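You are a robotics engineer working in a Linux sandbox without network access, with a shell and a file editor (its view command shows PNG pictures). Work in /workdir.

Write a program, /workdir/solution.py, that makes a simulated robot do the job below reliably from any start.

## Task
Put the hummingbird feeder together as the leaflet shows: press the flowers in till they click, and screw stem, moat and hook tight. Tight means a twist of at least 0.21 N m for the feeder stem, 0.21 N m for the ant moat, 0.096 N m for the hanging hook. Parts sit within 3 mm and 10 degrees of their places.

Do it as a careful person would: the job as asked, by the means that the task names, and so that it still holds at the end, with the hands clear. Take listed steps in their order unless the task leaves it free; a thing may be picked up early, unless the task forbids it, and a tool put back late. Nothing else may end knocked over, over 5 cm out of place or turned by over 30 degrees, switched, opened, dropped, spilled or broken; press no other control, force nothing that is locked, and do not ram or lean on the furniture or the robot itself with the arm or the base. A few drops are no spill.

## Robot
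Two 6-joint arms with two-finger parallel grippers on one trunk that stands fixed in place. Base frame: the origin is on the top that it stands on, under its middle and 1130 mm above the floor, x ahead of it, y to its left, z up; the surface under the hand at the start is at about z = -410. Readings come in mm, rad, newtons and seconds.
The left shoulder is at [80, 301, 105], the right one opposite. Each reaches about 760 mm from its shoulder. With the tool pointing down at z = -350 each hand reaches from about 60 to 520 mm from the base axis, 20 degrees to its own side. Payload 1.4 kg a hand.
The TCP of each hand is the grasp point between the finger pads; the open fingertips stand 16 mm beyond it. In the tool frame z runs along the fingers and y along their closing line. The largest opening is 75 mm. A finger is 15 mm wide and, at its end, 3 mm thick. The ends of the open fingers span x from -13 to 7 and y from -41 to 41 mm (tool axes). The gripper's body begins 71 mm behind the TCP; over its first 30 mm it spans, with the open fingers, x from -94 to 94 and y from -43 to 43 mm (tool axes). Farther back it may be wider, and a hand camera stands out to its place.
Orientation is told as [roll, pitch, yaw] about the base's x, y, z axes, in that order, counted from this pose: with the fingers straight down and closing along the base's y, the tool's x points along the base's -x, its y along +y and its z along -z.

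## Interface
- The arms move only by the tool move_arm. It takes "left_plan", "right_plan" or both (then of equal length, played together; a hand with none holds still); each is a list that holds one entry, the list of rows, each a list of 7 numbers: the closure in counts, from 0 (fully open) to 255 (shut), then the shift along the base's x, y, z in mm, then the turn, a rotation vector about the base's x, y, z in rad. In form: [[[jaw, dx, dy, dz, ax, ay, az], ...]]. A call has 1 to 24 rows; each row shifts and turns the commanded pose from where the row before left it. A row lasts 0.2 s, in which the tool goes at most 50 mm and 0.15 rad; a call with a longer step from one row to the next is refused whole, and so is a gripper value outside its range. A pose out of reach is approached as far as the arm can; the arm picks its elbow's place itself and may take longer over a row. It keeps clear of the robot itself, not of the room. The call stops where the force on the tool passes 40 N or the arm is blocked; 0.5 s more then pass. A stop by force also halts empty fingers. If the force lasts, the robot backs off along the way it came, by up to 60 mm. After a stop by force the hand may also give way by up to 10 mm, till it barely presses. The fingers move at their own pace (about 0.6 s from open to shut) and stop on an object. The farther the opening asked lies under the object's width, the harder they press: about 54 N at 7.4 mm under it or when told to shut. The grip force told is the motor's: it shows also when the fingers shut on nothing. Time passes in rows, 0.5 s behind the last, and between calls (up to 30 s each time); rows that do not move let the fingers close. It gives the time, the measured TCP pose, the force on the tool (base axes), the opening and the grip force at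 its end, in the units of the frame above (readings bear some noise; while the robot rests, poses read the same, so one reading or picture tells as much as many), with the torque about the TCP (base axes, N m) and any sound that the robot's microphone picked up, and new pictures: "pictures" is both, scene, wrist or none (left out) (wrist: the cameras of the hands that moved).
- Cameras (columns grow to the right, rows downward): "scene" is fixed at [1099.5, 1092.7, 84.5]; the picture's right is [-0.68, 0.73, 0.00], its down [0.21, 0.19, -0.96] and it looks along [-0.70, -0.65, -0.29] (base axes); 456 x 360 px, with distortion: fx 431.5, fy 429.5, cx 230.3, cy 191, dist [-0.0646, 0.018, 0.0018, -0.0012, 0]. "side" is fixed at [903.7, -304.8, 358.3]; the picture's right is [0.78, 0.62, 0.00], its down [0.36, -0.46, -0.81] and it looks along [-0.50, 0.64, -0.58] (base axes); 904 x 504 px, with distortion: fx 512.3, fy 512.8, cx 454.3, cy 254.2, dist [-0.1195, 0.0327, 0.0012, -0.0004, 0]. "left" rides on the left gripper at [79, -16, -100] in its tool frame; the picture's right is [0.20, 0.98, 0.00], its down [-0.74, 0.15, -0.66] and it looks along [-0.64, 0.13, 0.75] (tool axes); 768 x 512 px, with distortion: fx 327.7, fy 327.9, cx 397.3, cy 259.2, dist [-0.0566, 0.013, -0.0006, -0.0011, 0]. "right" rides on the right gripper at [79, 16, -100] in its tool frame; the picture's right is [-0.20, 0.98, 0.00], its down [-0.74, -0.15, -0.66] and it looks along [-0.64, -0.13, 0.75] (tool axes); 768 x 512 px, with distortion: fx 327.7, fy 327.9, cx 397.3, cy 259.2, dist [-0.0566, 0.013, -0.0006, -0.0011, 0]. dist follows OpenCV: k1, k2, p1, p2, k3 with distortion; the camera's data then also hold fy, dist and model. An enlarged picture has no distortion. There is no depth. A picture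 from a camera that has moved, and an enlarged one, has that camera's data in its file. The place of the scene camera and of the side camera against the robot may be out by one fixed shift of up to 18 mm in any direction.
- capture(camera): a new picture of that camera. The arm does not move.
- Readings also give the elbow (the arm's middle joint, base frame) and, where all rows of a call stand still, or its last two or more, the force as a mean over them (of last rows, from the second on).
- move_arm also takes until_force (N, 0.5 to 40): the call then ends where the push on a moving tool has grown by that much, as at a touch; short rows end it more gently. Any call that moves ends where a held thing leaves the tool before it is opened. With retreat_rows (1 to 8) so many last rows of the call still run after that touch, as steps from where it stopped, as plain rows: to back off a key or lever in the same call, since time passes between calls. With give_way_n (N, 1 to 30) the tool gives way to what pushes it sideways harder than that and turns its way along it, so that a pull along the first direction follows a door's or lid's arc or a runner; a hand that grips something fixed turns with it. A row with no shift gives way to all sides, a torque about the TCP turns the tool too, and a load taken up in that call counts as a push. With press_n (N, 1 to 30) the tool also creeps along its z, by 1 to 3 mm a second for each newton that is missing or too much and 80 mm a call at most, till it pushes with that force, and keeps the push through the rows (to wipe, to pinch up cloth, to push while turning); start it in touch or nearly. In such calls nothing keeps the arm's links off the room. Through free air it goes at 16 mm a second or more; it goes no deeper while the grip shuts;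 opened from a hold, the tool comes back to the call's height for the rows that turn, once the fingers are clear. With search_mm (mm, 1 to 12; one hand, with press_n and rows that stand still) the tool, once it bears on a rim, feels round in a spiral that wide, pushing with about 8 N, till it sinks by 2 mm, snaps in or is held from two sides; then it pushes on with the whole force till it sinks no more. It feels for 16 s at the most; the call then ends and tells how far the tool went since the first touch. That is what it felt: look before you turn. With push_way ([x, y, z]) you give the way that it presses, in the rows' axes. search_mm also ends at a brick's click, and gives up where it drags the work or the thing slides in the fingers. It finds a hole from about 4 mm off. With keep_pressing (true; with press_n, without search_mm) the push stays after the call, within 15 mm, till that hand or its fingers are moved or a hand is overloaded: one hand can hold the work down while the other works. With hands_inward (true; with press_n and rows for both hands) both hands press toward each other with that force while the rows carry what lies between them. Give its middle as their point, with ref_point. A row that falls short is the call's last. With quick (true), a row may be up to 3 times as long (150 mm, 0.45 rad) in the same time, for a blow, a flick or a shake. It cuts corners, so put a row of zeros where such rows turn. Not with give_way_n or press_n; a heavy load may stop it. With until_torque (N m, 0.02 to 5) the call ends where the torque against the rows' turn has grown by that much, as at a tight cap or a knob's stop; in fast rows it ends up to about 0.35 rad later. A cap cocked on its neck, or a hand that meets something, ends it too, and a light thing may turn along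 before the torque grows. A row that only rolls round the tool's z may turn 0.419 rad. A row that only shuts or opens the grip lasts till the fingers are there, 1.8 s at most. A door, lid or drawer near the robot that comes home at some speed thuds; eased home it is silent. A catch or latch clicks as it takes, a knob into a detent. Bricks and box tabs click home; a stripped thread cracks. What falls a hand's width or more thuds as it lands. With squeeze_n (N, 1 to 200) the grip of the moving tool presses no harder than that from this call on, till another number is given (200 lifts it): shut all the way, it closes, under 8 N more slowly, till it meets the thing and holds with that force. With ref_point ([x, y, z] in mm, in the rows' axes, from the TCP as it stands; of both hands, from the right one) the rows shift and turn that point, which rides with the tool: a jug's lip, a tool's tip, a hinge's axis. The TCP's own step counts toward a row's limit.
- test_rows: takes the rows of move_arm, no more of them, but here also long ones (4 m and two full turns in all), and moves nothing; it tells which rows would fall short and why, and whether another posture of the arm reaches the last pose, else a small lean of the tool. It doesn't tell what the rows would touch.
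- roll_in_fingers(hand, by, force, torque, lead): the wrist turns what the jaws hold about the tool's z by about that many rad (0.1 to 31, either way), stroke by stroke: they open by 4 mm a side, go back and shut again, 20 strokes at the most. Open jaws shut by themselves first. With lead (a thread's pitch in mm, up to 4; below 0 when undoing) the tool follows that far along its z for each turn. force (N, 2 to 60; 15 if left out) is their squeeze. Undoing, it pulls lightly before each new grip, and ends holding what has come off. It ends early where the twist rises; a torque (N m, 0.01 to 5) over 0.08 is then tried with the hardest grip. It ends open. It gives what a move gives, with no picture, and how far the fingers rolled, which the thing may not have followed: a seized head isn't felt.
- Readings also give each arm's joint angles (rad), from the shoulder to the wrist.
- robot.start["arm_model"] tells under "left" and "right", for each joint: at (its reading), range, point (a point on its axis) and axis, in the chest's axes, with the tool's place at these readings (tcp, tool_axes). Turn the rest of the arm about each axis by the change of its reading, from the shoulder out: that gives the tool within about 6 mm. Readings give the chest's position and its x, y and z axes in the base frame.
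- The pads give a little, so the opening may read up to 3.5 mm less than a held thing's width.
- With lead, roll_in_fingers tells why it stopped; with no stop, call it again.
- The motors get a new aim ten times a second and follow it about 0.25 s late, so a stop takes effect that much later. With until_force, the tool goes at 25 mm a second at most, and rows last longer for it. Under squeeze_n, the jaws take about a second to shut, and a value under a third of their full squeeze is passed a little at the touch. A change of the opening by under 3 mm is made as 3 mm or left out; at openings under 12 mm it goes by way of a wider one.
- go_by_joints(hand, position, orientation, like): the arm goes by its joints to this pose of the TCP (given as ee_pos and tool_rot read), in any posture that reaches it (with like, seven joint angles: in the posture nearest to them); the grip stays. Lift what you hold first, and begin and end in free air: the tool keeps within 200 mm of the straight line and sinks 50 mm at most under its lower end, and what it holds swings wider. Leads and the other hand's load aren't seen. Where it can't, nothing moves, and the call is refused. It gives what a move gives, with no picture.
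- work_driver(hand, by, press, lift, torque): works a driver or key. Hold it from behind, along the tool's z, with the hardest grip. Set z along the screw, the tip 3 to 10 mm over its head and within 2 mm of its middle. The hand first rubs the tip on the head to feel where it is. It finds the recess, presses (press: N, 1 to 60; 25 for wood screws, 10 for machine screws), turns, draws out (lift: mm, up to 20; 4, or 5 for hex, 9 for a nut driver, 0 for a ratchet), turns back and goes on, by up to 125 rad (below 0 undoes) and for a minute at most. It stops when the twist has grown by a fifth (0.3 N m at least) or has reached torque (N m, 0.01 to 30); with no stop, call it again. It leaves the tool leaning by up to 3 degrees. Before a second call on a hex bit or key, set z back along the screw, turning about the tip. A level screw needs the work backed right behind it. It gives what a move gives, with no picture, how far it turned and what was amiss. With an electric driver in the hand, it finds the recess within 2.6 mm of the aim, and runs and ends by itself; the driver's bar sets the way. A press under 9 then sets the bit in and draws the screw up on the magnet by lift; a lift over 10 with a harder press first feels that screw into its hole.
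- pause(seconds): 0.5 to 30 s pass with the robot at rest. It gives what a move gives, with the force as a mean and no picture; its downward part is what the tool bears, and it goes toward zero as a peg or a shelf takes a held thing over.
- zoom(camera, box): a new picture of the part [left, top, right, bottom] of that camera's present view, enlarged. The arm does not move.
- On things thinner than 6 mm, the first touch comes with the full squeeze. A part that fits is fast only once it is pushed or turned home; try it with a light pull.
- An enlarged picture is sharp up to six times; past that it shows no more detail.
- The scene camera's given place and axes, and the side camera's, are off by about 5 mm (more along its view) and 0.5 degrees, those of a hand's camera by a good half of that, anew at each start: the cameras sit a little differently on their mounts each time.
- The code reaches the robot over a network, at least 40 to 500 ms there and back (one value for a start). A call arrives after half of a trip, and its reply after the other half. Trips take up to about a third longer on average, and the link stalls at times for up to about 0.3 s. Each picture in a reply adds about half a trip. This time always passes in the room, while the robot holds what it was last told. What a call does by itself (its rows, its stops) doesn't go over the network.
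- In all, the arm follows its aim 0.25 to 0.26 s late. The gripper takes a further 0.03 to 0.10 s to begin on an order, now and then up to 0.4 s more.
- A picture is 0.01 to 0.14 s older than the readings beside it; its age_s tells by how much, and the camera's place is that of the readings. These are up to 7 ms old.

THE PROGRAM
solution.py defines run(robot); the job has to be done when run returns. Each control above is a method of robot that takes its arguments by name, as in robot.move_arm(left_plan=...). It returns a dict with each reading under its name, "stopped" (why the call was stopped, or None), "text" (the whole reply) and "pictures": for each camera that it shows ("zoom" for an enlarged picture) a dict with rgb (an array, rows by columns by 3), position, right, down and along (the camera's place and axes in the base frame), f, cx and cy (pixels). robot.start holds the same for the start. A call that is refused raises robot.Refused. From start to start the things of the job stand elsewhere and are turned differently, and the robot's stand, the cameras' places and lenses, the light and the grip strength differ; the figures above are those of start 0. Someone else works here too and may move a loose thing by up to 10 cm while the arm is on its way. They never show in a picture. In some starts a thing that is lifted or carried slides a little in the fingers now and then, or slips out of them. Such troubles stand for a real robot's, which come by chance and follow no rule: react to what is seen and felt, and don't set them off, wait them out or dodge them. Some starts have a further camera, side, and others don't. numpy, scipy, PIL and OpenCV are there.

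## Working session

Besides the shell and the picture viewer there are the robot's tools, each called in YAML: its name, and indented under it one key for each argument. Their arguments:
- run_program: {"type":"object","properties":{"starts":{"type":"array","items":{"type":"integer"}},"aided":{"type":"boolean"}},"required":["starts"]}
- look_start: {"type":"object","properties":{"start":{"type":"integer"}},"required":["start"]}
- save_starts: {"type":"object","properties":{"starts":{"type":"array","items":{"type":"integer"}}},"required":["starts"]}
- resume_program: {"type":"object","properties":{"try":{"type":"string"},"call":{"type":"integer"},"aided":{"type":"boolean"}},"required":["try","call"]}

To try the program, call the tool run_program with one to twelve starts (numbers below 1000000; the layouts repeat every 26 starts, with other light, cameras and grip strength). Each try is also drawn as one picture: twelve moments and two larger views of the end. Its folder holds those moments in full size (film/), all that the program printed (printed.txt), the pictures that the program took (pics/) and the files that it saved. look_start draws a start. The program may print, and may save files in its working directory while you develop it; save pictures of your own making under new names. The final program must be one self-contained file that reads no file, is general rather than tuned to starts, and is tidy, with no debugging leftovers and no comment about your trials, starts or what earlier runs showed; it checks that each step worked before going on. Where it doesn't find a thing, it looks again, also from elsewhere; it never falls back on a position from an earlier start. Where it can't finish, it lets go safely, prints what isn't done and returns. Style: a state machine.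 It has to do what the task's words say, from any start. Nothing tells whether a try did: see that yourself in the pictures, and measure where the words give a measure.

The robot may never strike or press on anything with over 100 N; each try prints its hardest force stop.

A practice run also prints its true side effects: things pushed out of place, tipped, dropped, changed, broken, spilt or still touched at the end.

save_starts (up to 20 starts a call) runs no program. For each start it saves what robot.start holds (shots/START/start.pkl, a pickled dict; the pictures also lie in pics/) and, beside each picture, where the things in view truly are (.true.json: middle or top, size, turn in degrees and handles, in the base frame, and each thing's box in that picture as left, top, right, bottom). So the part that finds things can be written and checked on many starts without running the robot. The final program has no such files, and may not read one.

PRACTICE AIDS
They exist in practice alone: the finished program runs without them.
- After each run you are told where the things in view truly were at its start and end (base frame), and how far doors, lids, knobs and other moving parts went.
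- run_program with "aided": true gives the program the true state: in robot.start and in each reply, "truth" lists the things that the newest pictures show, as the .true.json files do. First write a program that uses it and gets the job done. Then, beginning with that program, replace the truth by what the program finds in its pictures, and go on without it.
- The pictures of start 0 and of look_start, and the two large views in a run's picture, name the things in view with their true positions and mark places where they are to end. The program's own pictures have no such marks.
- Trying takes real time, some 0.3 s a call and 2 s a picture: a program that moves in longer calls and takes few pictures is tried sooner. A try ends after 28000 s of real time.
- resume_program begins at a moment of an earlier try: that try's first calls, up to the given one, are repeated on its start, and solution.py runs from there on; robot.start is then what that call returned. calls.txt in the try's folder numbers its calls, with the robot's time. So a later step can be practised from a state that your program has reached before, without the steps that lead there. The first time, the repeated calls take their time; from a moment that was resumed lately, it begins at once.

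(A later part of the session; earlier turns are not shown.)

View /workdir/pics/s1.png

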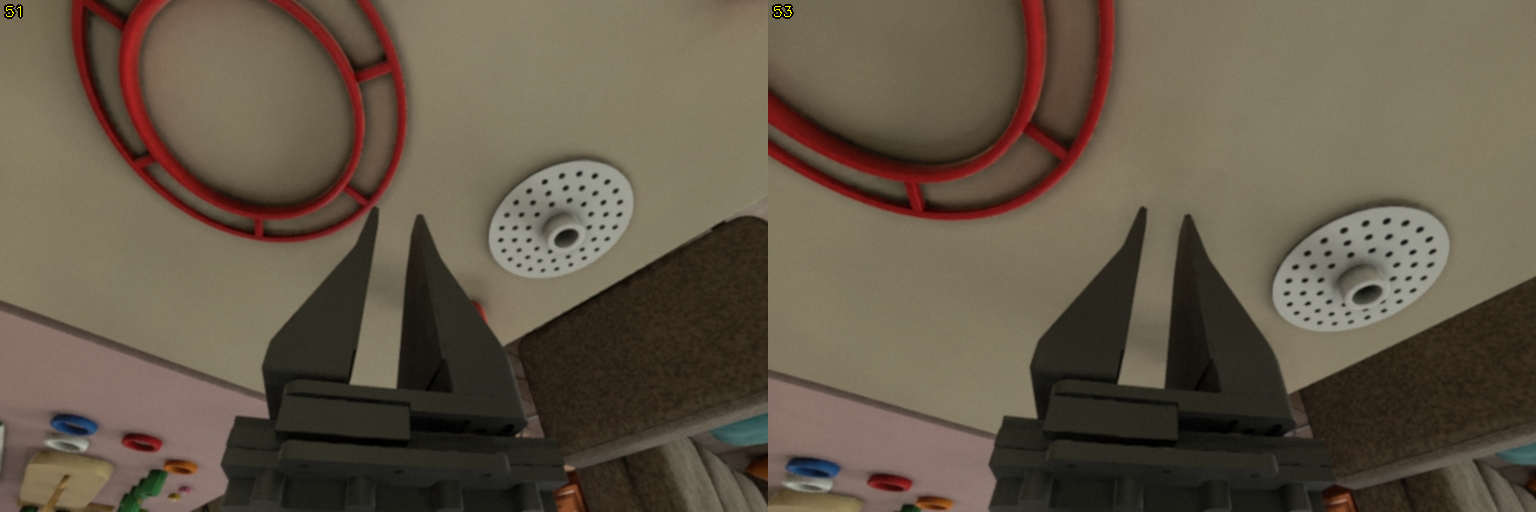

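run_program:
  starts: [1,2,3,4,5,6,7,8,9,10,11,12]
  aided: true

```text
start 1: the program ran to its end; ended at 661 s after 404 calls; force stops 0; side effects: none; picture: runs/022_start1/film.png
truly, at the start (base frame, mm): nectar dish middle [331.0, 313.0, -379.0], turned 88.0 degrees; perch ring middle [312.0, 88.0, -404.0], turned 92.0 degrees; insect guard middle [488.0, 125.0, -402.0], turned 91.0 degrees; feeder cover middle [284.0, 517.0, -398.0], turned 99.0 degrees; sun shade middle [460.0, 689.0, -393.0], turned 77.0 degrees; flower port middle [450.0, 458.0, -394.0], turned 99.0 degrees; flower port middle [444.0, 494.0, -394.0], turned 99.0 degrees; flower port middle [438.0, 529.0, -394.0], turned 99.0 degrees; flower port middle [410.0, 452.0, -394.0], turned 99.0 degrees; flower port middle [404.0, 487.0, -394.0], turned 99.0 degrees; flower port middle [398.0, 523.0, -394.0], turned 99.0 degrees; feeder stem middle [551.0, 284.0, -361.0], turned 57.0 degrees; ant moat middle [452.0, 2.0, -390.0], turned 75.0 degrees; hanging hook middle [516.0, 375.0, -381.0], turned 86.0 degrees
truly, at the end (base frame, mm): nectar dish middle [330.0, 313.0, -379.0], turned 87.0 degrees; perch ring middle [331.0, 313.0, -386.0], turned 147.0 degrees; insect guard middle [330.0, 314.0, -392.0], turned 9.0 degrees; feeder cover middle [330.0, 313.0, -370.0], turned 55.0 degrees; sun shade middle [460.0, 689.0, -393.0], turned 77.0 degrees; flower port middle [307.0, 280.0, -370.0], turned 81.0 degrees; flower port middle [290.0, 316.0, -370.0], turned 129.0 degrees; flower port middle [313.0, 349.0, -370.0], turned 62.0 degrees; flower port middle [353.0, 346.0, -370.0], turned 110.0 degrees; flower port middle [370.0, 310.0, -370.0], turned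 126.0 degrees; flower port middle [347.0, 277.0, -370.0], turned 89.0 degrees; feeder stem middle [551.0, 284.0, -361.0], turned 57.0 degrees; ant moat middle [452.0, 2.0, -390.0], turned 75.0 degrees; hanging hook middle [516.0, 375.0, -381.0], turned 86.0 degrees; leaflet middle [91.0, 304.0, -277.0], turned 89.0 degrees
The feeder is put together.

start 2: the program ran to its end; ended at 618 s after 381 calls; force stops 0; side effects: none; picture: runs/022_start2/film.png
truly, at the start (base frame, mm): nectar dish middle [334.0, 354.0, -379.0], turned 85.0 degrees; perch ring middle [257.0, 88.0, -404.0], turned 72.0 degrees; insect guard middle [478.0, 195.0, -402.0], turned 102.0 degrees; feeder cover middle [308.0, 530.0, -398.0], turned 96.0 degrees; sun shade middle [303.0, 741.0, -393.0], turned 100.0 degrees; flower port middle [488.0, 494.0, -394.0], turned 72.0 degrees; flower port middle [499.0, 528.0, -394.0], turned 72.0 degrees; flower port middle [510.0, 562.0, -394.0], turned 72.0 degrees; flower port middle [450.0, 506.0, -394.0], turned 72.0 degrees; flower port middle [461.0, 540.0, -394.0], turned 72.0 degrees; flower port middle [472.0, 575.0, -394.0], turned 72.0 degrees; feeder stem middle [453.0, 336.0, -361.0], turned 76.0 degrees; ant moat middle [473.0, -2.0, -390.0], turned 123.0 degrees; hanging hook middle [510.0, 330.0, -381.0], turned 83.0 degrees
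truly, at the end (base frame, mm): nectar dish middle [331.0, 355.0, -379.0], turned 86.0 degrees; perch ring middle [330.0, 354.0, -386.0], turned 128.0 degrees; insect guard middle [331.0, 355.0, -392.0], turned 128.0 degrees; feeder cover middle [331.0, 355.0, -370.0], turned 66.0 degrees; sun shade middle [303.0, 741.0, -393.0], turned 100.0 degrees; flower port middle [307.0, 388.0, -370.0], turned 71.0 degrees; flower port middle [291.0, 351.0, -370.0], turned 65.0 degrees; flower port middle [314.0, 319.0, -370.0], turned 55.0 degrees; flower port middle [354.0, 322.0, -370.0], turned -8.0 degrees; flower port middle [370.0, 359.0, -370.0], turned 64.0 degrees; flower port middle [347.0, 391.0, -370.0], turned 87.0 degrees; feeder stem middle [453.0, 336.0, -361.0], turned 76.0 degrees; ant moat middle [473.0, -2.0, -390.0], turned 123.0 degrees; hanging hook middle [510.0, 330.0, -381.0], turned 83.0 degrees
The feeder is put together.

start 3: the program ran to its end; ended at 754 s after 438 calls; force stops 0; side effects: none; picture: runs/022_start3/film.png
truly, at the start (base frame, mm): nectar dish middle [312.0, 325.0, -379.0], turned 83.0 degrees; perch ring middle [289.0, 49.0, -404.0], turned 119.0 degrees; insect guard middle [494.0, 123.0, -402.0], turned 101.0 degrees; feeder cover middle [291.0, 537.0, -398.0], turned 81.0 degrees; sun shade middle [365.0, 737.0, -393.0], turned 113.0 degrees; flower port middle [477.0, 484.0, -394.0], turned 95.0 degrees; flower port middle [474.0, 520.0, -394.0], turned 95.0 degrees; flower port middle [471.0, 556.0, -394.0], turned 95.0 degrees; flower port middle [438.0, 480.0, -394.0], turned 95.0 degrees; flower port middle [434.0, 516.0, -394.0], turned 95.0 degrees; flower port middle [431.0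, 552.0, -394.0], turned 95.0 degrees; feeder stem middle [430.0, 266.0, -361.0], turned 57.0 degrees; ant moat middle [512.0, 7.0, -390.0], turned 89.0 degrees; hanging hook middle [454.0, 343.0, -381.0], turned 85.0 degrees
truly, at the end (base frame, mm): nectar dish middle [305.0, 326.0, -379.0], turned 82.0 degrees; perch ring middle [305.0, 326.0, -386.0], turned -176.0 degrees; insect guard middle [305.0, 325.0, -392.0], turned -127.0 degrees; feeder cover middle [305.0, 325.0, -370.0], turned 39.0 degrees; sun shade middle [365.0, 737.0, -393.0], turned 113.0 degrees; flower port middle [312.0, 286.0, -370.0], turned 53.0 degrees; flower port middle [274.0, 300.0, -370.0], turned 155.0 degrees; flower port middle [268.0, 339.0, -370.0], turned 61.0 degrees; flower port middle [299.0, 365.0, -370.0], turned 103.0 degrees; flower port middle [336.0, 351.0, -370.0], turned 63.0 degrees; flower port middle [343.0, 311.0, -370.0], turned 54.0 degrees; feeder stem middle [430.0, 266.0, -361.0], turned 57.0 degrees; ant moat middle [512.0, 7.0, -390.0], turned 89.0 degrees; hanging hook middle [454.0, 343.0, -381.0], turned 85.0 degrees; leaflet middle [62.0, 406.0, -277.0], turned 86.0 degrees
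The feeder is put together.

start 4: the program ran to its end; ended at 691 s after 432 calls; force stops 0; side effects: none; picture: runs/022_start4/film.png
truly, at the start (base frame, mm): nectar dish middle [379.0, 326.0, -379.0], turned 100.0 degrees; perch ring middle [291.0, 52.0, -404.0], turned 74.0 degrees; insect guard middle [498.0, 129.0, -402.0], turned 98.0 degrees; feeder cover middle [276.0, 516.0, -398.0], turned 94.0 degrees; sun shade middle [311.0, 733.0, -393.0], turned 58.0 degrees; flower port middle [474.0, 456.0, -394.0], turned 52.0 degrees; flower port middle [496.0, 485.0, -394.0], turned 52.0 degrees; flower port middle [518.0, 513.0, -394.0], turned 52.0 degrees; flower port middle [442.0, 481.0, -394.0], turned 52.0 degrees; flower port middle [464.0, 509.0, -394.0], turned 52.0 degrees; flower port middle [486.0, 538.0, -394.0], turned 52.0 degrees; feeder stem middle [485.0, 263.0, -361.0], turned 95.0 degrees; ant moat middle [475.0, -16.0, -390.0], turned 78.0 degrees; hanging hook middle [520.0, 321.0, -381.0], turned 112.0 degrees
truly, at the end (base frame, mm): nectar dish middle [382.0, 327.0, -379.0], turned 101.0 degrees; perch ring middle [382.0, 326.0, -386.0], turned 105.0 degrees; insect guard middle [381.0, 327.0, -392.0], turned 124.0 degrees; feeder cover middle [381.0, 327.0, -370.0], turned 56.0 degrees; sun shade middle [311.0, 733.0, -393.0], turned 58.0 degrees; flower port middle [404.0, 360.0, -370.0], turned 42.0 degrees; flower port middle [342.0, 330.0, -370.0], turned 23.0 degrees; flower port middle [359.0, 294.0, -370.0], turned 29.0 degrees; flower port middle [399.0, 291.0, -370.0], turned -14.0 degrees; flower port middle [421.0, 324.0, -370.0], turned 20.0 degrees; flower port middle [364.0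, 363.0, -370.0], turned 64.0 degrees; feeder stem middle [485.0, 263.0, -361.0], turned 95.0 degrees; ant moat middle [475.0, -16.0, -390.0], turned 78.0 degrees; hanging hook middle [520.0, 321.0, -381.0], turned 112.0 degrees
The feeder is put together.

start 5: the program ran to its end; ended at 700 s after 381 calls; force stops 0; side effects: none; picture: runs/022_start5/film.png
truly, at the start (base frame, mm): nectar dish middle [345.0, 305.0, -379.0], turned 104.0 degrees; perch ring middle [290.0, 47.0, -404.0], turned 107.0 degrees; insect guard middle [492.0, 154.0, -402.0], turned 87.0 degrees; feeder cover middle [294.0, 485.0, -398.0], turned 90.0 degrees; sun shade middle [355.0, 690.0, -393.0], turned 112.0 degrees; flower port middle [499.0, 469.0, -394.0], turned 115.0 degrees; flower port middle [483.0, 501.0, -394.0], turned 115.0 degrees; flower port middle [468.0, 534.0, -394.0], turned 115.0 degrees; flower port middle [462.0, 452.0, -394.0], turned 115.0 degrees; flower port middle [447.0, 484.0, -394.0], turned 115.0 degrees; flower port middle [432.0, 517.0, -394.0], turned 115.0 degrees; feeder stem middle [498.0, 262.0, -361.0], turned 61.0 degrees; ant moat middle [520.0, 45.0, -390.0], turned 95.0 degrees; hanging hook middle [502.0, 327.0, -381.0], turned 129.0 degrees
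truly, at the end (base frame, mm): nectar dish middle [332.0, 306.0, -379.0], turned 104.0 degrees; perch ring middle [333.0, 306.0, -386.0], turned -173.0 degrees; insect guard middle [332.0, 306.0, -392.0], turned 108.0 degrees; feeder cover middle [332.0, 306.0, -370.0], turned 52.0 degrees; sun shade middle [355.0, 690.0, -393.0], turned 112.0 degrees; flower port middle [307.0, 274.0, -370.0], turned 82.0 degrees; flower port middle [292.0, 311.0, -370.0], turned 127.0 degrees; flower port middle [317.0, 343.0, -370.0], turned 132.0 degrees; flower port middle [356.0, 337.0, -370.0], turned 113.0 degrees; flower port middle [371.0, 300.0, -370.0], turned 128.0 degrees; flower port middle [346.0, 268.0, -370.0], turned 135.0 degrees; feeder stem middle [498.0, 262.0, -361.0], turned 61.0 degrees; ant moat middle [520.0, 45.0, -390.0], turned 95.0 degrees; hanging hook middle [502.0, 327.0, -381.0], turned 129.0 degrees; leaflet middle [77.0, 415.0, -277.0], turned 99.0 degrees
The feeder is put together.

start 6: the program ran to its end; ended at 688 s after 420 calls; force stops 0; side effects: none; picture: runs/022_start6/film.png
truly, at the start (base frame, mm): nectar dish middle [369.0, 357.0, -379.0], turned 74.0 degrees; perch ring middle [262.0, 116.0, -404.0], turned 85.0 degrees; insect guard middle [505.0, 161.0, -402.0], turned 84.0 degrees; feeder cover middle [286.0, 524.0, -398.0], turned 93.0 degrees; sun shade middle [452.0, 697.0, -393.0], turned 93.0 degrees; flower port middle [498.0, 496.0, -394.0], turned 108.0 degrees; flower port middle [487.0, 530.0, -394.0], turned 108.0 degrees; flower port middle [475.0, 564.0, -394.0], turned 108.0 degrees; flower port middle [460.0, 484.0, -394.0], turned 108.0 degrees; flower port middle [449.0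, 518.0, -394.0], turned 108.0 degrees; flower port middle [437.0, 552.0, -394.0], turned 108.0 degrees; feeder stem middle [531.0, 256.0, -361.0], turned 64.0 degrees; ant moat middle [422.0, 16.0, -390.0], turned 110.0 degrees; hanging hook middle [549.0, 351.0, -381.0], turned 72.0 degrees
truly, at the end (base frame, mm): nectar dish middle [366.0, 358.0, -379.0], turned 74.0 degrees; perch ring middle [366.0, 358.0, -386.0], turned 141.0 degrees; insect guard middle [367.0, 358.0, -392.0], turned 111.0 degrees; feeder cover middle [366.0, 358.0, -370.0], turned 57.0 degrees; sun shade middle [452.0, 697.0, -393.0], turned 93.0 degrees; flower port middle [344.0, 325.0, -370.0], turned 108.0 degrees; flower port middle [326.0, 360.0, -370.0], turned 169.0 degrees; flower port middle [348.0, 394.0, -370.0], turned 144.0 degrees; flower port middle [388.0, 392.0, -370.0], turned 104.0 degrees; flower port middle [406.0, 356.0, -370.0], turned 131.0 degrees; flower port middle [384.0, 323.0, -370.0], turned 142.0 degrees; feeder stem middle [531.0, 256.0, -361.0], turned 64.0 degrees; ant moat middle [422.0, 16.0, -390.0], turned 110.0 degrees; hanging hook middle [549.0, 351.0, -381.0], turned 72.0 degrees
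The feeder is put together.

start 7: the program ran to its end; ended at 869 s after 436 calls; force stops 0; side effects: none; picture: runs/022_start7/film.png
truly, at the start (base frame, mm): nectar dish middle [367.0, 301.0, -379.0], turned 92.0 degrees; perch ring middle [270.0, 55.0, -404.0], turned 84.0 degrees; insect guard middle [472.0, 120.0, -402.0], turned 90.0 degrees; feeder cover middle [299.0, 517.0, -398.0], turned 105.0 degrees; sun shade middle [319.0, 744.0, -393.0], turned 87.0 degrees; flower port middle [515.0, 484.0, -394.0], turned 105.0 degrees; flower port middle [506.0, 519.0, -394.0], turned 105.0 degrees; flower port middle [497.0, 554.0, -394.0], turned 105.0 degrees; flower port middle [477.0, 474.0, -394.0], turned 105.0 degrees; flower port middle [467.0, 508.0, -394.0], turned 105.0 degrees; flower port middle [458.0, 543.0, -394.0], turned 105.0 degrees; feeder stem middle [482.0, 257.0, -361.0], turned 69.0 degrees; ant moat middle [521.0, 25.0, -390.0], turned 93.0 degrees; hanging hook middle [495.0, 336.0, -381.0], turned 87.0 degrees
truly, at the end (base frame, mm): nectar dish middle [369.0, 303.0, -379.0], turned 92.0 degrees; perch ring middle [368.0, 302.0, -386.0], turned 99.0 degrees; insect guard middle [369.0, 303.0, -392.0], turned 114.0 degrees; feeder cover middle [369.0, 302.0, -370.0], turned 64.0 degrees; sun shade middle [319.0, 744.0, -393.0], turned 87.0 degrees; flower port middle [352.0, 266.0, -370.0], turned 80.0 degrees; flower port middle [329.0, 299.0, -370.0], turned 123.0 degrees; flower port middle [347.0, 335.0, -370.0], turned 135.0 degrees; flower port middle [387.0, 338.0, -370.0], turned 111.0 degrees; flower port middle [409.0, 305.0, -370.0], turned 126.0 degrees; flower port middle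 [392.0, 269.0, -370.0], turned 69.0 degrees; feeder stem middle [482.0, 257.0, -361.0], turned 69.0 degrees; ant moat middle [521.0, 25.0, -390.0], turned 93.0 degrees; hanging hook middle [495.0, 336.0, -381.0], turned 87.0 degrees; leaflet middle [86.0, 414.0, -277.0], turned 87.0 degrees
The feeder is put together.

start 8: the program ran to its end; ended at 673 s after 404 calls; force stops 0; side effects: none; picture: runs/022_start8/film.png
truly, at the start (base frame, mm): nectar dish middle [319.0, 309.0, -379.0], turned 76.0 degrees; perch ring middle [292.0, 60.0, -404.0], turned 93.0 degrees; insect guard middle [497.0, 131.0, -402.0], turned 101.0 degrees; feeder cover middle [295.0, 526.0, -398.0], turned 94.0 degrees; sun shade middle [332.0, 706.0, -393.0], turned 63.0 degrees; flower port middle [442.0, 463.0, -394.0], turned 58.0 degrees; flower port middle [461.0, 493.0, -394.0], turned 58.0 degrees; flower port middle [480.0, 524.0, -394.0], turned 58.0 degrees; flower port middle [408.0, 484.0, -394.0], turned 58.0 degrees; flower port middle [427.0, 514.0, -394.0], turned 58.0 degrees; flower port middle [446.0, 545.0, -394.0], turned 58.0 degrees; feeder stem middle [538.0, 317.0, -361.0], turned 99.0 degrees; ant moat middle [455.0, -2.0, -390.0], turned 72.0 degrees; hanging hook middle [442.0, 300.0, -381.0], turned 106.0 degrees
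truly, at the end (base frame, mm): nectar dish middle [314.0, 309.0, -379.0], turned 77.0 degrees; perch ring middle [313.0, 309.0, -386.0], turned 119.0 degrees; insect guard middle [313.0, 310.0, -392.0], turned -131.0 degrees; feeder cover middle [314.0, 310.0, -370.0], turned 51.0 degrees; sun shade middle [332.0, 706.0, -393.0], turned 63.0 degrees; flower port middle [339.0, 340.0, -370.0], turned 39.0 degrees; flower port middle [274.0, 316.0, -370.0], turned 22.0 degrees; flower port middle [288.0, 279.0, -370.0], turned 26.0 degrees; flower port middle [328.0, 272.0, -370.0], turned 24.0 degrees; flower port middle [353.0, 303.0, -370.0], turned 15.0 degrees; flower port middle [300.0, 347.0, -370.0], turned 63.0 degrees; feeder stem middle [538.0, 317.0, -361.0], turned 99.0 degrees; ant moat middle [455.0, -2.0, -390.0], turned 72.0 degrees; hanging hook middle [442.0, 300.0, -381.0], turned 106.0 degrees; leaflet middle [73.0, 341.0, -277.0], turned 91.0 degrees
The feeder is put together.

start 9: the program ran to its end; ended at 736 s after 407 calls; force stops 0; side effects: none; picture: runs/022_start9/film.png
truly, at the start (base frame, mm): nectar dish middle [344.0, 354.0, -379.0], turned 103.0 degrees; perch ring middle [289.0, 81.0, -404.0], turned 89.0 degrees; insect guard middle [495.0, 175.0, -402.0], turned 106.0 degrees; feeder cover middle [272.0, 530.0, -398.0], turned 80.0 degrees; sun shade middle [361.0, 735.0, -393.0], turned 122.0 degrees; flower port middle [432.0, 482.0, -394.0], turned 68.0 degrees; flower port middle [445.0, 515.0, -394.0], turned 68.0 degrees; flower port middle [458.0, 549.0, -394.0], turned 68.0 degrees; flower port middle [394.0, 497.0, -394.0], turned 68.0 degrees; flower port middle [408.0, 530.0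, -394.0], turned 68.0 degrees; flower port middle [421.0, 564.0, -394.0], turned 68.0 degrees; feeder stem middle [478.0, 314.0, -361.0], turned 99.0 degrees; ant moat middle [478.0, 13.0, -390.0], turned 102.0 degrees; hanging hook middle [519.0, 365.0, -381.0], turned 111.0 degrees
truly, at the end (base frame, mm): nectar dish middle [340.0, 355.0, -379.0], turned 105.0 degrees; perch ring middle [340.0, 355.0, -386.0], turned 96.0 degrees; insect guard middle [341.0, 355.0, -392.0], turned 134.0 degrees; feeder cover middle [340.0, 355.0, -370.0], turned 46.0 degrees; sun shade middle [361.0, 735.0, -393.0], turned 122.0 degrees; flower port middle [301.0, 365.0, -370.0], turned 31.0 degrees; flower port middle [312.0, 326.0, -370.0], turned 21.0 degrees; flower port middle [351.0, 317.0, -370.0], turned 57.0 degrees; flower port middle [379.0, 346.0, -370.0], turned 27.0 degrees; flower port middle [368.0, 384.0, -370.0], turned 32.0 degrees; flower port middle [329.0, 394.0, -370.0], turned 73.0 degrees; feeder stem middle [478.0, 314.0, -361.0], turned 99.0 degrees; ant moat middle [478.0, 13.0, -390.0], turned 102.0 degrees; hanging hook middle [519.0, 365.0, -381.0], turned 111.0 degrees; leaflet middle [66.0, 341.0, -277.0], turned 86.0 degrees
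The feeder is put together.

start 10: the program ran to its end; ended at 707 s after 390 calls; force stops 0; side effects: none; picture: runs/022_start10/film.png
truly, at the start (base frame, mm): nectar dish middle [321.0, 307.0, -379.0], turned 105.0 degrees; perch ring middle [298.0, 78.0, -404.0], turned 106.0 degrees; insect guard middle [499.0, 111.0, -402.0], turned 97.0 degrees; feeder cover middle [290.0, 545.0, -398.0], turned 90.0 degrees; sun shade middle [439.0, 719.0, -393.0], turned 86.0 degrees; flower port middle [496.0, 484.0, -394.0], turned 126.0 degrees; flower port middle [475.0, 513.0, -394.0], turned 126.0 degrees; flower port middle [453.0, 542.0, -394.0], turned 126.0 degrees; flower port middle [464.0, 460.0, -394.0], turned 126.0 degrees; flower port middle [442.0, 489.0, -394.0], turned 126.0 degrees; flower port middle [421.0, 518.0, -394.0], turned 126.0 degrees; feeder stem middle [475.0, 240.0, -361.0], turned 95.0 degrees; ant moat middle [452.0, 10.0, -390.0], turned 88.0 degrees; hanging hook middle [452.0, 327.0, -381.0], turned 121.0 degrees
truly, at the end (base frame, mm): nectar dish middle [312.0, 308.0, -379.0], turned 105.0 degrees; perch ring middle [313.0, 309.0, -386.0], turned 149.0 degrees; insect guard middle [313.0, 307.0, -392.0], turned 126.0 degrees; feeder cover middle [312.0, 307.0, -370.0], turned 45.0 degrees; sun shade middle [439.0, 719.0, -393.0], turned 86.0 degrees; flower port middle [323.0, 269.0, -370.0], turned 132.0 degrees; flower port middle [284.0, 279.0, -370.0], turned 135.0 degrees; flower port middle [302.0, 346.0, -370.0], turned 134.0 degrees; flower port middle [274.0, 318.0, -370.0], turned 93.0 degrees; flower port middle [341.0, 336.0, -370.0], turned 147.0 degrees; flower port middle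 [351.0, 297.0, -370.0], turned 124.0 degrees; feeder stem middle [475.0, 240.0, -361.0], turned 95.0 degrees; ant moat middle [452.0, 10.0, -390.0], turned 88.0 degrees; hanging hook middle [452.0, 327.0, -381.0], turned 121.0 degrees
The feeder is put together.

start 11: the program ran to its end; ended at 668 s after 408 calls; force stops 0; side effects: none; picture: runs/022_start11/film.png
truly, at the start (base frame, mm): nectar dish middle [369.0, 307.0, -379.0], turned 100.0 degrees; perch ring middle [289.0, 75.0, -404.0], turned 108.0 degrees; insect guard middle [505.0, 115.0, -402.0], turned 77.0 degrees; feeder cover middle [255.0, 490.0, -398.0], turned 85.0 degrees; sun shade middle [359.0, 714.0, -393.0], turned 109.0 degrees; flower port middle [454.0, 510.0, -394.0], turned 108.0 degrees; flower port middle [444.0, 544.0, -394.0], turned 108.0 degrees; flower port middle [433.0, 579.0, -394.0], turned 108.0 degrees; flower port middle [416.0, 498.0, -394.0], turned 108.0 degrees; flower port middle [405.0, 532.0, -394.0], turned 108.0 degrees; flower port middle [394.0, 566.0, -394.0], turned 108.0 degrees; feeder stem middle [540.0, 376.0, -361.0], turned 118.0 degrees; ant moat middle [476.0, -4.0, -390.0], turned 56.0 degrees; hanging hook middle [372.0, 417.0, -381.0], turned 113.0 degrees
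truly, at the end (base frame, mm): nectar dish middle [361.0, 307.0, -379.0], turned 100.0 degrees; perch ring middle [361.0, 307.0, -386.0], turned -178.0 degrees; insect guard middle [360.0, 308.0, -392.0], turned 102.0 degrees; feeder cover middle [360.0, 307.0, -370.0], turned 41.0 degrees; sun shade middle [359.0, 714.0, -393.0], turned 109.0 degrees; flower port middle [367.0, 268.0, -370.0], turned 80.0 degrees; flower port middle [330.0, 281.0, -370.0], turned 134.0 degrees; flower port middle [322.0, 320.0, -370.0], turned 129.0 degrees; flower port middle [353.0, 346.0, -370.0], turned 99.0 degrees; flower port middle [390.0, 333.0, -370.0], turned 133.0 degrees; flower port middle [398.0, 294.0, -370.0], turned 125.0 degrees; feeder stem middle [540.0, 376.0, -361.0], turned 118.0 degrees; ant moat middle [476.0, -4.0, -390.0], turned 56.0 degrees; hanging hook middle [372.0, 417.0, -381.0], turned 113.0 degrees
The feeder is put together.

start 12: the program ran to its end; ended at 423 s after 218 calls; force stops 1, the hardest at 41 N; side effects: feeder guard on the floor; picture: runs/022_start12/film.png
truly, at the start (base frame, mm): nectar dish middle [315.0, 332.0, -379.0], turned 92.0 degrees; perch ring middle [289.0, 139.0, -404.0], turned 95.0 degrees; insect guard middle [479.0, 132.0, -402.0], turned 74.0 degrees; feeder cover middle [305.0, 503.0, -398.0], turned 83.0 degrees; sun shade middle [372.0, 689.0, -393.0], turned 107.0 degrees; flower port middle [456.0, 454.0, -394.0], turned 59.0 degrees; flower port middle [474.0, 485.0, -394.0], turned 59.0 degrees; flower port middle [493.0, 516.0, -394.0], turned 59.0 degrees; flower port middle [422.0, 475.0, -394.0], turned 59.0 degrees; flower port middle [440.0, 506.0, -394.0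], turned 59.0 degrees; flower port middle [459.0, 537.0, -394.0], turned 59.0 degrees; feeder stem middle [535.0, 285.0, -361.0], turned 91.0 degrees; ant moat middle [499.0, -13.0, -390.0], turned 59.0 degrees; hanging hook middle [424.0, 309.0, -381.0], turned 70.0 degrees
truly, at the end (base frame, mm): nectar dish middle [312.0, 333.0, -379.0], turned 93.0 degrees; perch ring middle [308.0, 344.0, -376.0], turned 121.0 degrees; insect guard middle [795.0, 28.0, -1122.0], turned 79.0 degrees; feeder cover middle [305.0, 503.0, -398.0], turned 83.0 degrees; sun shade middle [372.0, 689.0, -393.0], turned 107.0 degrees; flower port middle [456.0, 454.0, -394.0], turned 59.0 degrees; flower port middle [474.0, 485.0, -394.0], turned 59.0 degrees; flower port middle [493.0, 516.0, -394.0], turned 59.0 degrees; flower port middle [422.0, 475.0, -394.0], turned 59.0 degrees; flower port middle [440.0, 506.0, -394.0], turned 59.0 degrees; flower port middle [459.0, 537.0, -394.0], turned 59.0 degrees; feeder stem middle [535.0, 285.0, -361.0], turned 91.0 degrees; ant moat middle [499.0, -13.0, -390.0], turned 59.0 degrees; hanging hook middle [424.0, 309.0, -381.0], turned 70.0 degrees; flower holder middle [457.0, 495.0, -403.0], turned 59.0 degrees
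Not done: guard, cover, flower, flower, flower, flower, flower, flower (the arm has no way there).
```

```bash
pkill -f mem.log; ps aux | grep -v grep | grep -E "while|sleep|free" | head; tail -5 /tmp/mem.log; head -3 /tmp/mem.log; wc -l /tmp/mem.log; cd /workdir; ls; ls -ld --time-style=full-iso */022* 2>/dev/null | head -20
```

```text
root         6  0.0  0.0      0     0 ?        I<   Dec27   0:00 [kworker/R-kvfree_rcu_reclaim]
root        37  0.0  0.0      0     0 ?        I<   Dec27   0:00 [kworker/R-bpf_arena_free]
agent     6575  0.0  0.0   7696  3412 ?        S    04:09   0:00 sleep 30
04:07:20 515 3 0.33
04:07:50 511 3 0.20
04:08:20 508 3 0.12
04:08:50 386 2 0.07
04:09:20 381 1 0.11
03:47:18 357 1 0.60
03:47:48 339 1 0.36
03:48:18 1003 17 0.29
45 /tmp/mem.log
dev
pics
runs
shots
solution.py
start0
drwxr-xr-x 4 agent agent 4096 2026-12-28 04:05:05.471135127 +0000 runs/022_start1
drwxr-xr-x 4 agent agent 4096 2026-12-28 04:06:25.567138506 +0000 runs/022_start10
drwxr-xr-x 4 agent agent 4096 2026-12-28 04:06:22.903138393 +0000 runs/022_start11
drwxr-xr-x 4 agent agent 4096 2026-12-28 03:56:20.231112974 +0000 runs/022_start12
drwxr-xr-x 4 agent agent 4096 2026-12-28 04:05:30.755136194 +0000 runs/022_start2
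drwxr-xr-x 4 agent agent 4096 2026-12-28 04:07:07.615140279 +0000 runs/022_start3
drwxr-xr-x 4 agent agent 4096 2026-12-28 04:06:19.667138257 +0000 runs/022_start4
drwxr-xr-x 4 agent agent 4096 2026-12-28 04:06:29.107138655 +0000 runs/022_start5
drwxr-xr-x 4 agent agent 4096 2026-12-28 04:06:06.551137704 +0000 runs/022_start6
drwxr-xr-x 4 agent agent 4096 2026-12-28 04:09:05.995145272 +0000 runs/022_start7
drwxr-xr-x 4 agent agent 4096 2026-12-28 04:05:27.595136061 +0000 runs/022_start8
drwxr-xr-x 4 agent agent 4096 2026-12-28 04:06:49.863139531 +0000 runs/022_start9
```

```bash
cd /workdir/dev; ls; wc -l p*.py d00_dev.py; cat nt.sh
```

```text
an32.py
d00_dev.py
dv.py
dv9.py
mk.sh
nt.sh
old
p10_geom.py
p20_parts.py
p25_steps.py
p30_vision.py
p40_arm.py
p50_hand.py
p60_survey.py
p70_plan.py
p80_bench.py
p90_job.py
pics.py
prof.py
replay.py
rp.py
sv.py
tb.py
tl.py
vt.py
   99 p10_geom.py
  168 p20_parts.py
    9 p25_steps.py
  300 p30_vision.py
  154 p40_arm.py
  181 p50_hand.py
   88 p60_survey.py
  126 p70_plan.py
  115 p80_bench.py
  426 p90_job.py
   10 pics.py
   12 prof.py
   64 d00_dev.py
 1752 total
#!/bin/bash
# nt.sh RUN_START : notes, squeezed
n=$(printf %03d ${1%_*}); sed -e 's/  */ /g' -e 's/\[ /[/g' -e 's/ \]/]/g' -e 's/ \[\]//g' /workdir/runs/${n}_start${1#*_}/notes.txt | cut -c1-${2:-230}
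```

```bash
kill $(ps -o ppid= -p $(pgrep -x sleep | head -1)) 2>/dev/null; cd /workdir/dev; cat p10_geom.py p20_parts.py p25_steps.py
```

```text
import copy
import enum
import functools
import itertools
from collections import namedtuple

import cv2
import numpy as np
from scipy.optimize import least_squares
from scipy.spatial import ConvexHull
from scipy.spatial.transform import Rotation

UP = np.array([0.0, 0.0, 1.0])
DOWNWARD = np.diag([-1.0, 1.0, -1.0])      # tool axes with the fingers straight down
TABLE_Z = -410.0


# ---------------------------------------------------------------- geometry

def unit(v):
    v = np.asarray(v, float)
    return v / np.maximum(np.linalg.norm(v, axis=-1, keepdims=True), 1e-12)


def turn(rotvec):
    return cv2.Rodrigues(np.asarray(rotvec, float))[0]


def rotvec(matrix):
    return Rotation.from_matrix(matrix).as_rotvec()


def turn_onto(a, b):
    """The shortest turn that takes direction a to direction b."""
    axis = np.cross(a, b)
    return turn(unit(axis) * np.arctan2(np.linalg.norm(axis), np.dot(a, b)))


def wrap(angle, period=2 * np.pi):
    return (angle + period / 2) % period - period / 2


def squared_up(columns):
    """The turn nearest to three roughly orthogonal axes."""
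    u, _, v = np.linalg.svd(np.transpose(columns))
    return u @ v


def but(things, *left_out):
    return [thing for thing in things if thing not in left_out]


def circle(radius, z, count):
    angles = np.arange(count) * 2 * np.pi / count
    return np.c_[radius * np.cos(angles), radius * np.sin(angles), np.full(count, z)]


class Pose:
    """A rigid placement: axes R and origin p."""

    def __init__(self, p=(0, 0, 0), R=None):
        self.p = np.array(p, float)
        self.R = np.eye(3) if R is None else np.array(R, float)

    def __matmul__(self, other):
        R = self.R @ other.R
        return Pose(self.p + self.R @ other.p, 1.5 * R - 0.5 * R @ R.T @ R)     # keeps the axes square

    def __call__(self, points):
        return np.asarray(points, float) @ self.R.T + self.p

    @property
    def inverse(self):
        return Pose(-self.R.T @ self.p, self.R.T)

    @property
    def axis(self):
        return self.R[:, 2]

    @property
    def spin(self):
        return np.arctan2(self.R[1, 0], self.R[0, 0])

    def levelled(self, about=None):
        return self.turned(turn_onto(self.axis, UP), about)

    def shifted(self, shift):
        return Pose(self.p + shift, self.R)

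    def turned(self, R, about=None):
        about = self.p if about is None else about
        return Pose(about + R @ (self.p - about), R @ self.R)

    def nudged(self, step):
        return Pose(self.p + step[:3], turn(step[3:]) @ self.R)

    def step_to(self, other):
        return np.r_[other.p - self.p, rotvec(other.R @ self.R.T)]


# ---------------------------------------------------------------- the parts

# Colours are given relative to the table top's.
COLOURS = {
    "table": (1.0, 1.0, 1.0), "red": (0.9, 0.25, 0.32), "green": (0.3, 0.65, 0.45),
    "yellow": (1.15, 0.97, 0.38), "orange": (1.1, 0.6, 0.25), "brass": (0.75, 0.6, 0.22),
    "white": (1.15, 1.22, 1.38), "clear": (0.95, 1.0, 1.09), "dark": (0.25, 0.22, 0.25),
    "wood": (0.8, 0.65, 0.45),
}
COLOUR_NAMES = list(COLOURS)
PORTS = circle(40, 10, 6)                  # the mouths of the cover's holes


def lathe(colour, *outline, at=(0.0, 0.0)):
    """Segments (x, y, r0, z0, r1, z1, colour) of a surface turned about a vertical axis."""
    return [(*at, *a, *b, COLOUR_NAMES.index(colour)) for a, b in zip(outline, outline[1:])]


def stud(z, length):
    return lathe("brass", (2.9, z), (2.9, z + length - 1), (2, z + length), (0, z + length))


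def petals():
    return sum((lathe("yellow", (0, 12.8), (5.3, 12.8), (5.3, 21), (0, 21), at=point[:2])
                for point in circle(7.3, 0, 5)), [])


# Each shape stands on its own z = 0, sizes in mm.
SHAPES = {name: np.array(segments) for name, segments in {
    "dish": lathe("clear", (56, 0), (60, 3), (60, 13), (66, 15), (66, 17), (60, 17), (60, 34),
                  (58, 34), (58, 3), (0, 3))
    + lathe("red", (11.8, 3), (11.8, 10), (8, 10), (8, 47), (5.5, 50), (0, 50)) + stud(50, 12),
    "ring": lathe("red", (62.2, 0), (64.8, 0), (65.6, 2), (65.6, 10), (65, 11), (61.7, 11),
                  (61.7, 2), (62.2, 0))
    + lathe("red", (86.4, 0), (90.3, 0), (90.3, 4), (89.3, 5), (86, 5), (86.4, 0)),
    "guard": lathe("white", (8.5, 0), (52, 0), (52, 3), (13, 3), (13, 15), (12, 16), (8.5, 16),
                   (8.5, 0)),
    "cover": lathe("red", (8.5, 6.2), (56, 6.2), (56, 0), (57.5, 0), (57.5, 6), (64, 6), (64, 9),
                   (63, 10), (14, 10), (14, 23), (13, 24), (8.5, 24), (8.5, 6.2)),
    "flower": lathe("yellow", (0, 0), (4, 0), (4.5, 1), (4.5, 12.8))
    + lathe("yellow", (5, 21), (0, 21)) + petals()
    + lathe("orange", (4.5, 21.1), (0, 21.1)) + lathe("dark", (1.5, 21.2), (0, 21.2)),
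    "stem": lathe("red", (0, 0), (12.5, 0), (13, 15), (5, 23), (5, 67), (11, 73), (11, 75), (4, 75),
                  (4, 85), (0, 85)) + stud(85, 12),
    "shade": lathe("green", (4.6, 22), (67, 0), (69, 0), (69, 1.5), (40, 16), (13, 25), (13, 34),
                   (4.6, 34), (4.6, 22)),
    "moat": lathe("red", (0, 0), (21, 0), (24, 3), (24, 25), (23, 26), (21.5, 26), (21.5, 3), (7, 3),
                  (7, 29), (0, 29)) + stud(29, 10),
    "hook": lathe("brass", (0, 0), (9.7, 0), (10, 12.5), (1.8, 15.5), (1.8, 27), (0, 27)),
}.items()}

# What tells how a part is turned: points, the colour they have or lack, and the part's symmetry.
WIRE = np.array([(13.2 * np.cos(a), 0, 44 + 13.2 * np.sin(a)) for a in np.linspace(-1.1, 3.2, 24)])
WIRE_BALL = np.vstack([WIRE @ turn(UP * angle).T for angle in np.arange(8) * np.pi / 4])
MARKS = {
    "ring": (np.vstack([circle(r, 4, 6) for r in (72, 76, 80)]), "red", 1, 6),
    "cover": (np.vstack([circle(r, 8, 6) for r in (38.5, 40, 41.5)]), "red", -1, 6),
    "flower": (np.vstack([circle(r, 21, 5) for r in (10.5, 11.5)]), "yellow", 1, 5),
    "hook": (WIRE, "brass", 1, 1),
}


@functools.cache
def surface(kind):
    """Points all over a shape, for telling what the hand would touch."""
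    points = [WIRE_BALL] if kind == "hook" else []
    for x, y, r0, z0, r1, z1, _ in SHAPES[kind]:
        for r, z in np.linspace((r0, z0), (r1, z1), int(np.hypot(r1 - r0, z1 - z0) / 7) + 2):
            points.append(circle(r, z, int(min(2 * r, 8 + r)) + 1) + [x, y, 0])
    return np.unique(np.vstack(points).round(1), axis=0)


class Part:
    def __init__(self, kind, pose):
        self.kind = kind
        self.pose = pose
        self.shape = SHAPES[kind]
        self.height = self.shape[:, [3, 5]].max()
        self.radius = np.max(self.shape[:, [2, 4]].max(1) + np.hypot(*self.shape[:, :2].T))
        self.size = np.hypot(self.radius, self.height / 2)
        self.ported = False

    def show_ports(self):
        """Adds the holes to the cover's shape, once it is known how the cover is turned."""
        walls = [lathe("red", (4.8, 6.2), (4.8, 9.4), (5.4, 10), at=point[:2]) for point in PORTS]
        self.shape, self.ported = np.vstack([SHAPES[self.kind], *walls]), True

    @property
    def middle(self):
        return self.pose([0, 0, self.height / 2])

    def cast(self, eye, rays):
        """How far each ray from eye runs till it meets the part, and the colour there."""
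        x, y, r0, z0, r1, z1, colour = self.shape.T
        o = self.pose.inverse(eye)
        d = rays @ self.pose.R
        dx, dy, dz = d[:, :1], d[:, 1:2], d[:, 2:]
        ox, oy = o[0] - x, o[1] - y
        flat = z0 == z1
        slope = (r1 - r0) / np.where(flat, 1, z1 - z0)
        radius = r0 + slope * (o[2] - z0)
        a = dx ** 2 + dy ** 2 - (slope * dz) ** 2
        b = ox * dx + oy * dy - radius * slope * dz
        c = ox ** 2 + oy ** 2 - radius ** 2
        with np.errstate(divide="ignore", invalid="ignore"):
            t = (z0 - o[2]) / dz
            where = ox + t * dx + 1j * (oy + t * dy)
            hit = flat & (t > 0) & ((np.abs(where) - r0) * (np.abs(where) - r1) <= 0)
            if self.ported:
                folded = np.abs(where) * np.exp(1j * wrap(np.angle(where), np.pi / 3))
                hit &= np.abs(folded - PORTS[0, 0]) > np.where(z0 < 10, 4.8, 5.4)
            reach = np.where(hit, t, np.inf)
            root = np.sqrt(b * b - a * c)
            for t in ((-b - root) / a, (-b + root) / a):
                z = o[2] + t * dz
                hit = ~flat & (t > 0) & ((z - z0) * (z - z1) <= 0)
                reach = np.minimum(reach, np.where(hit, t, np.inf))
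        return reach.min(1), colour[reach.argmin(1)].astype(int)

    def contours(self, eye, spacing):
        """Points and tangents on the creases and on the outlines as seen from eye."""
        o = self.pose.inverse(eye)
        points, tangents = [], []
        rims = np.unique(np.r_[self.shape[:, :4], self.shape[:, [0, 1, 4, 5]]], axis=0)
        for x, y, r, z in rims[rims[:, 2] > 0]:
            a = np.linspace(0, 2 * np.pi, max(16, int(2 * np.pi * r / spacing)), endpoint=False)
            points.append(np.c_[x + r * np.cos(a), y + r * np.sin(a), 0 * a + z])
            tangents.append(np.c_[-np.sin(a), np.cos(a), 0 * a])
        for x, y, r0, z0, r1, z1, _ in self.shape:
            if z0 == z1:
                continue
            cosine = (r0 + (r1 - r0) / (z1 - z0) * (o[2] - z0)) / np.hypot(o[0] - x, o[1] - y)
            count = int(np.hypot(r1 - r0, z1 - z0) / spacing + 0.5)
            if abs(cosine) >= 1 or not count:
                continue
            share = (np.arange(count)[:, None] + 0.5) / count
            for side in (-1, 1):
                a = np.arctan2(o[1] - y, o[0] - x) + side * np.arccos(cosine)
                ends = np.array([[x + r * np.cos(a), y + r * np.sin(a), z]
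                                 for r, z in ((r0, z0), (r1, z1))])
                points.append(ends[0] + share * (ends[1] - ends[0]))
                tangents.append(np.tile(unit(ends[1] - ends[0]), (count, 1)))
        return self.pose(np.vstack(points)), np.vstack(tangents) @ self.pose.R.T


def extent(parts):
    """The middle and the radius of a ball round some parts."""
    largest = max(parts, key=lambda part: part.size)
    return largest.middle, max(np.hypot(np.linalg.norm(part.middle - largest.middle), part.size)
                               for part in parts)


def first_hit(parts, eye, rays):
    """Distance, colour and part index of what each ray meets first (the table if nothing)."""
    reach = np.full(len(rays), np.inf)
    colour = np.zeros(len(rays), int)
    which = np.full(len(rays), -1)
    for index, part in enumerate(parts):
        miss = np.linalg.norm(np.cross(rays, part.middle - eye), axis=1)
        near = np.flatnonzero(miss < part.size + 1)
        if len(near):
            t, c = part.cast(eye, rays[near])
            nearer = t < reach[near]
            hit = near[nearer]
            reach[hit], colour[hit], which[hit] = t[nearer], c[nearer], index
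    return reach, colour, which


# The leaflet's steps. Heights are those of a part's foot over the dish's: where it meets its mate,
# where it comes to rest when slid on, and where it is home. twist is what counts as tight.
Step = namedtuple("Step", "kind entry rest home twist")
STEPS = [Step("ring", 34, 18, 18, 0), Step("guard", 50, 10, 10, 0), Step("cover", 44, 28, 28, 0),
         *[Step("flower", 38.5, 30, 29, 0)] * len(PORTS),
         Step("stem", 62, 55, 52, 0.21), Step("shade", 127, 105, 105, 0),
         Step("moat", 149, 142, 139, 0.21), Step("hook", 178, 174, 168, 0.096)]
PITCH = 1.0
```

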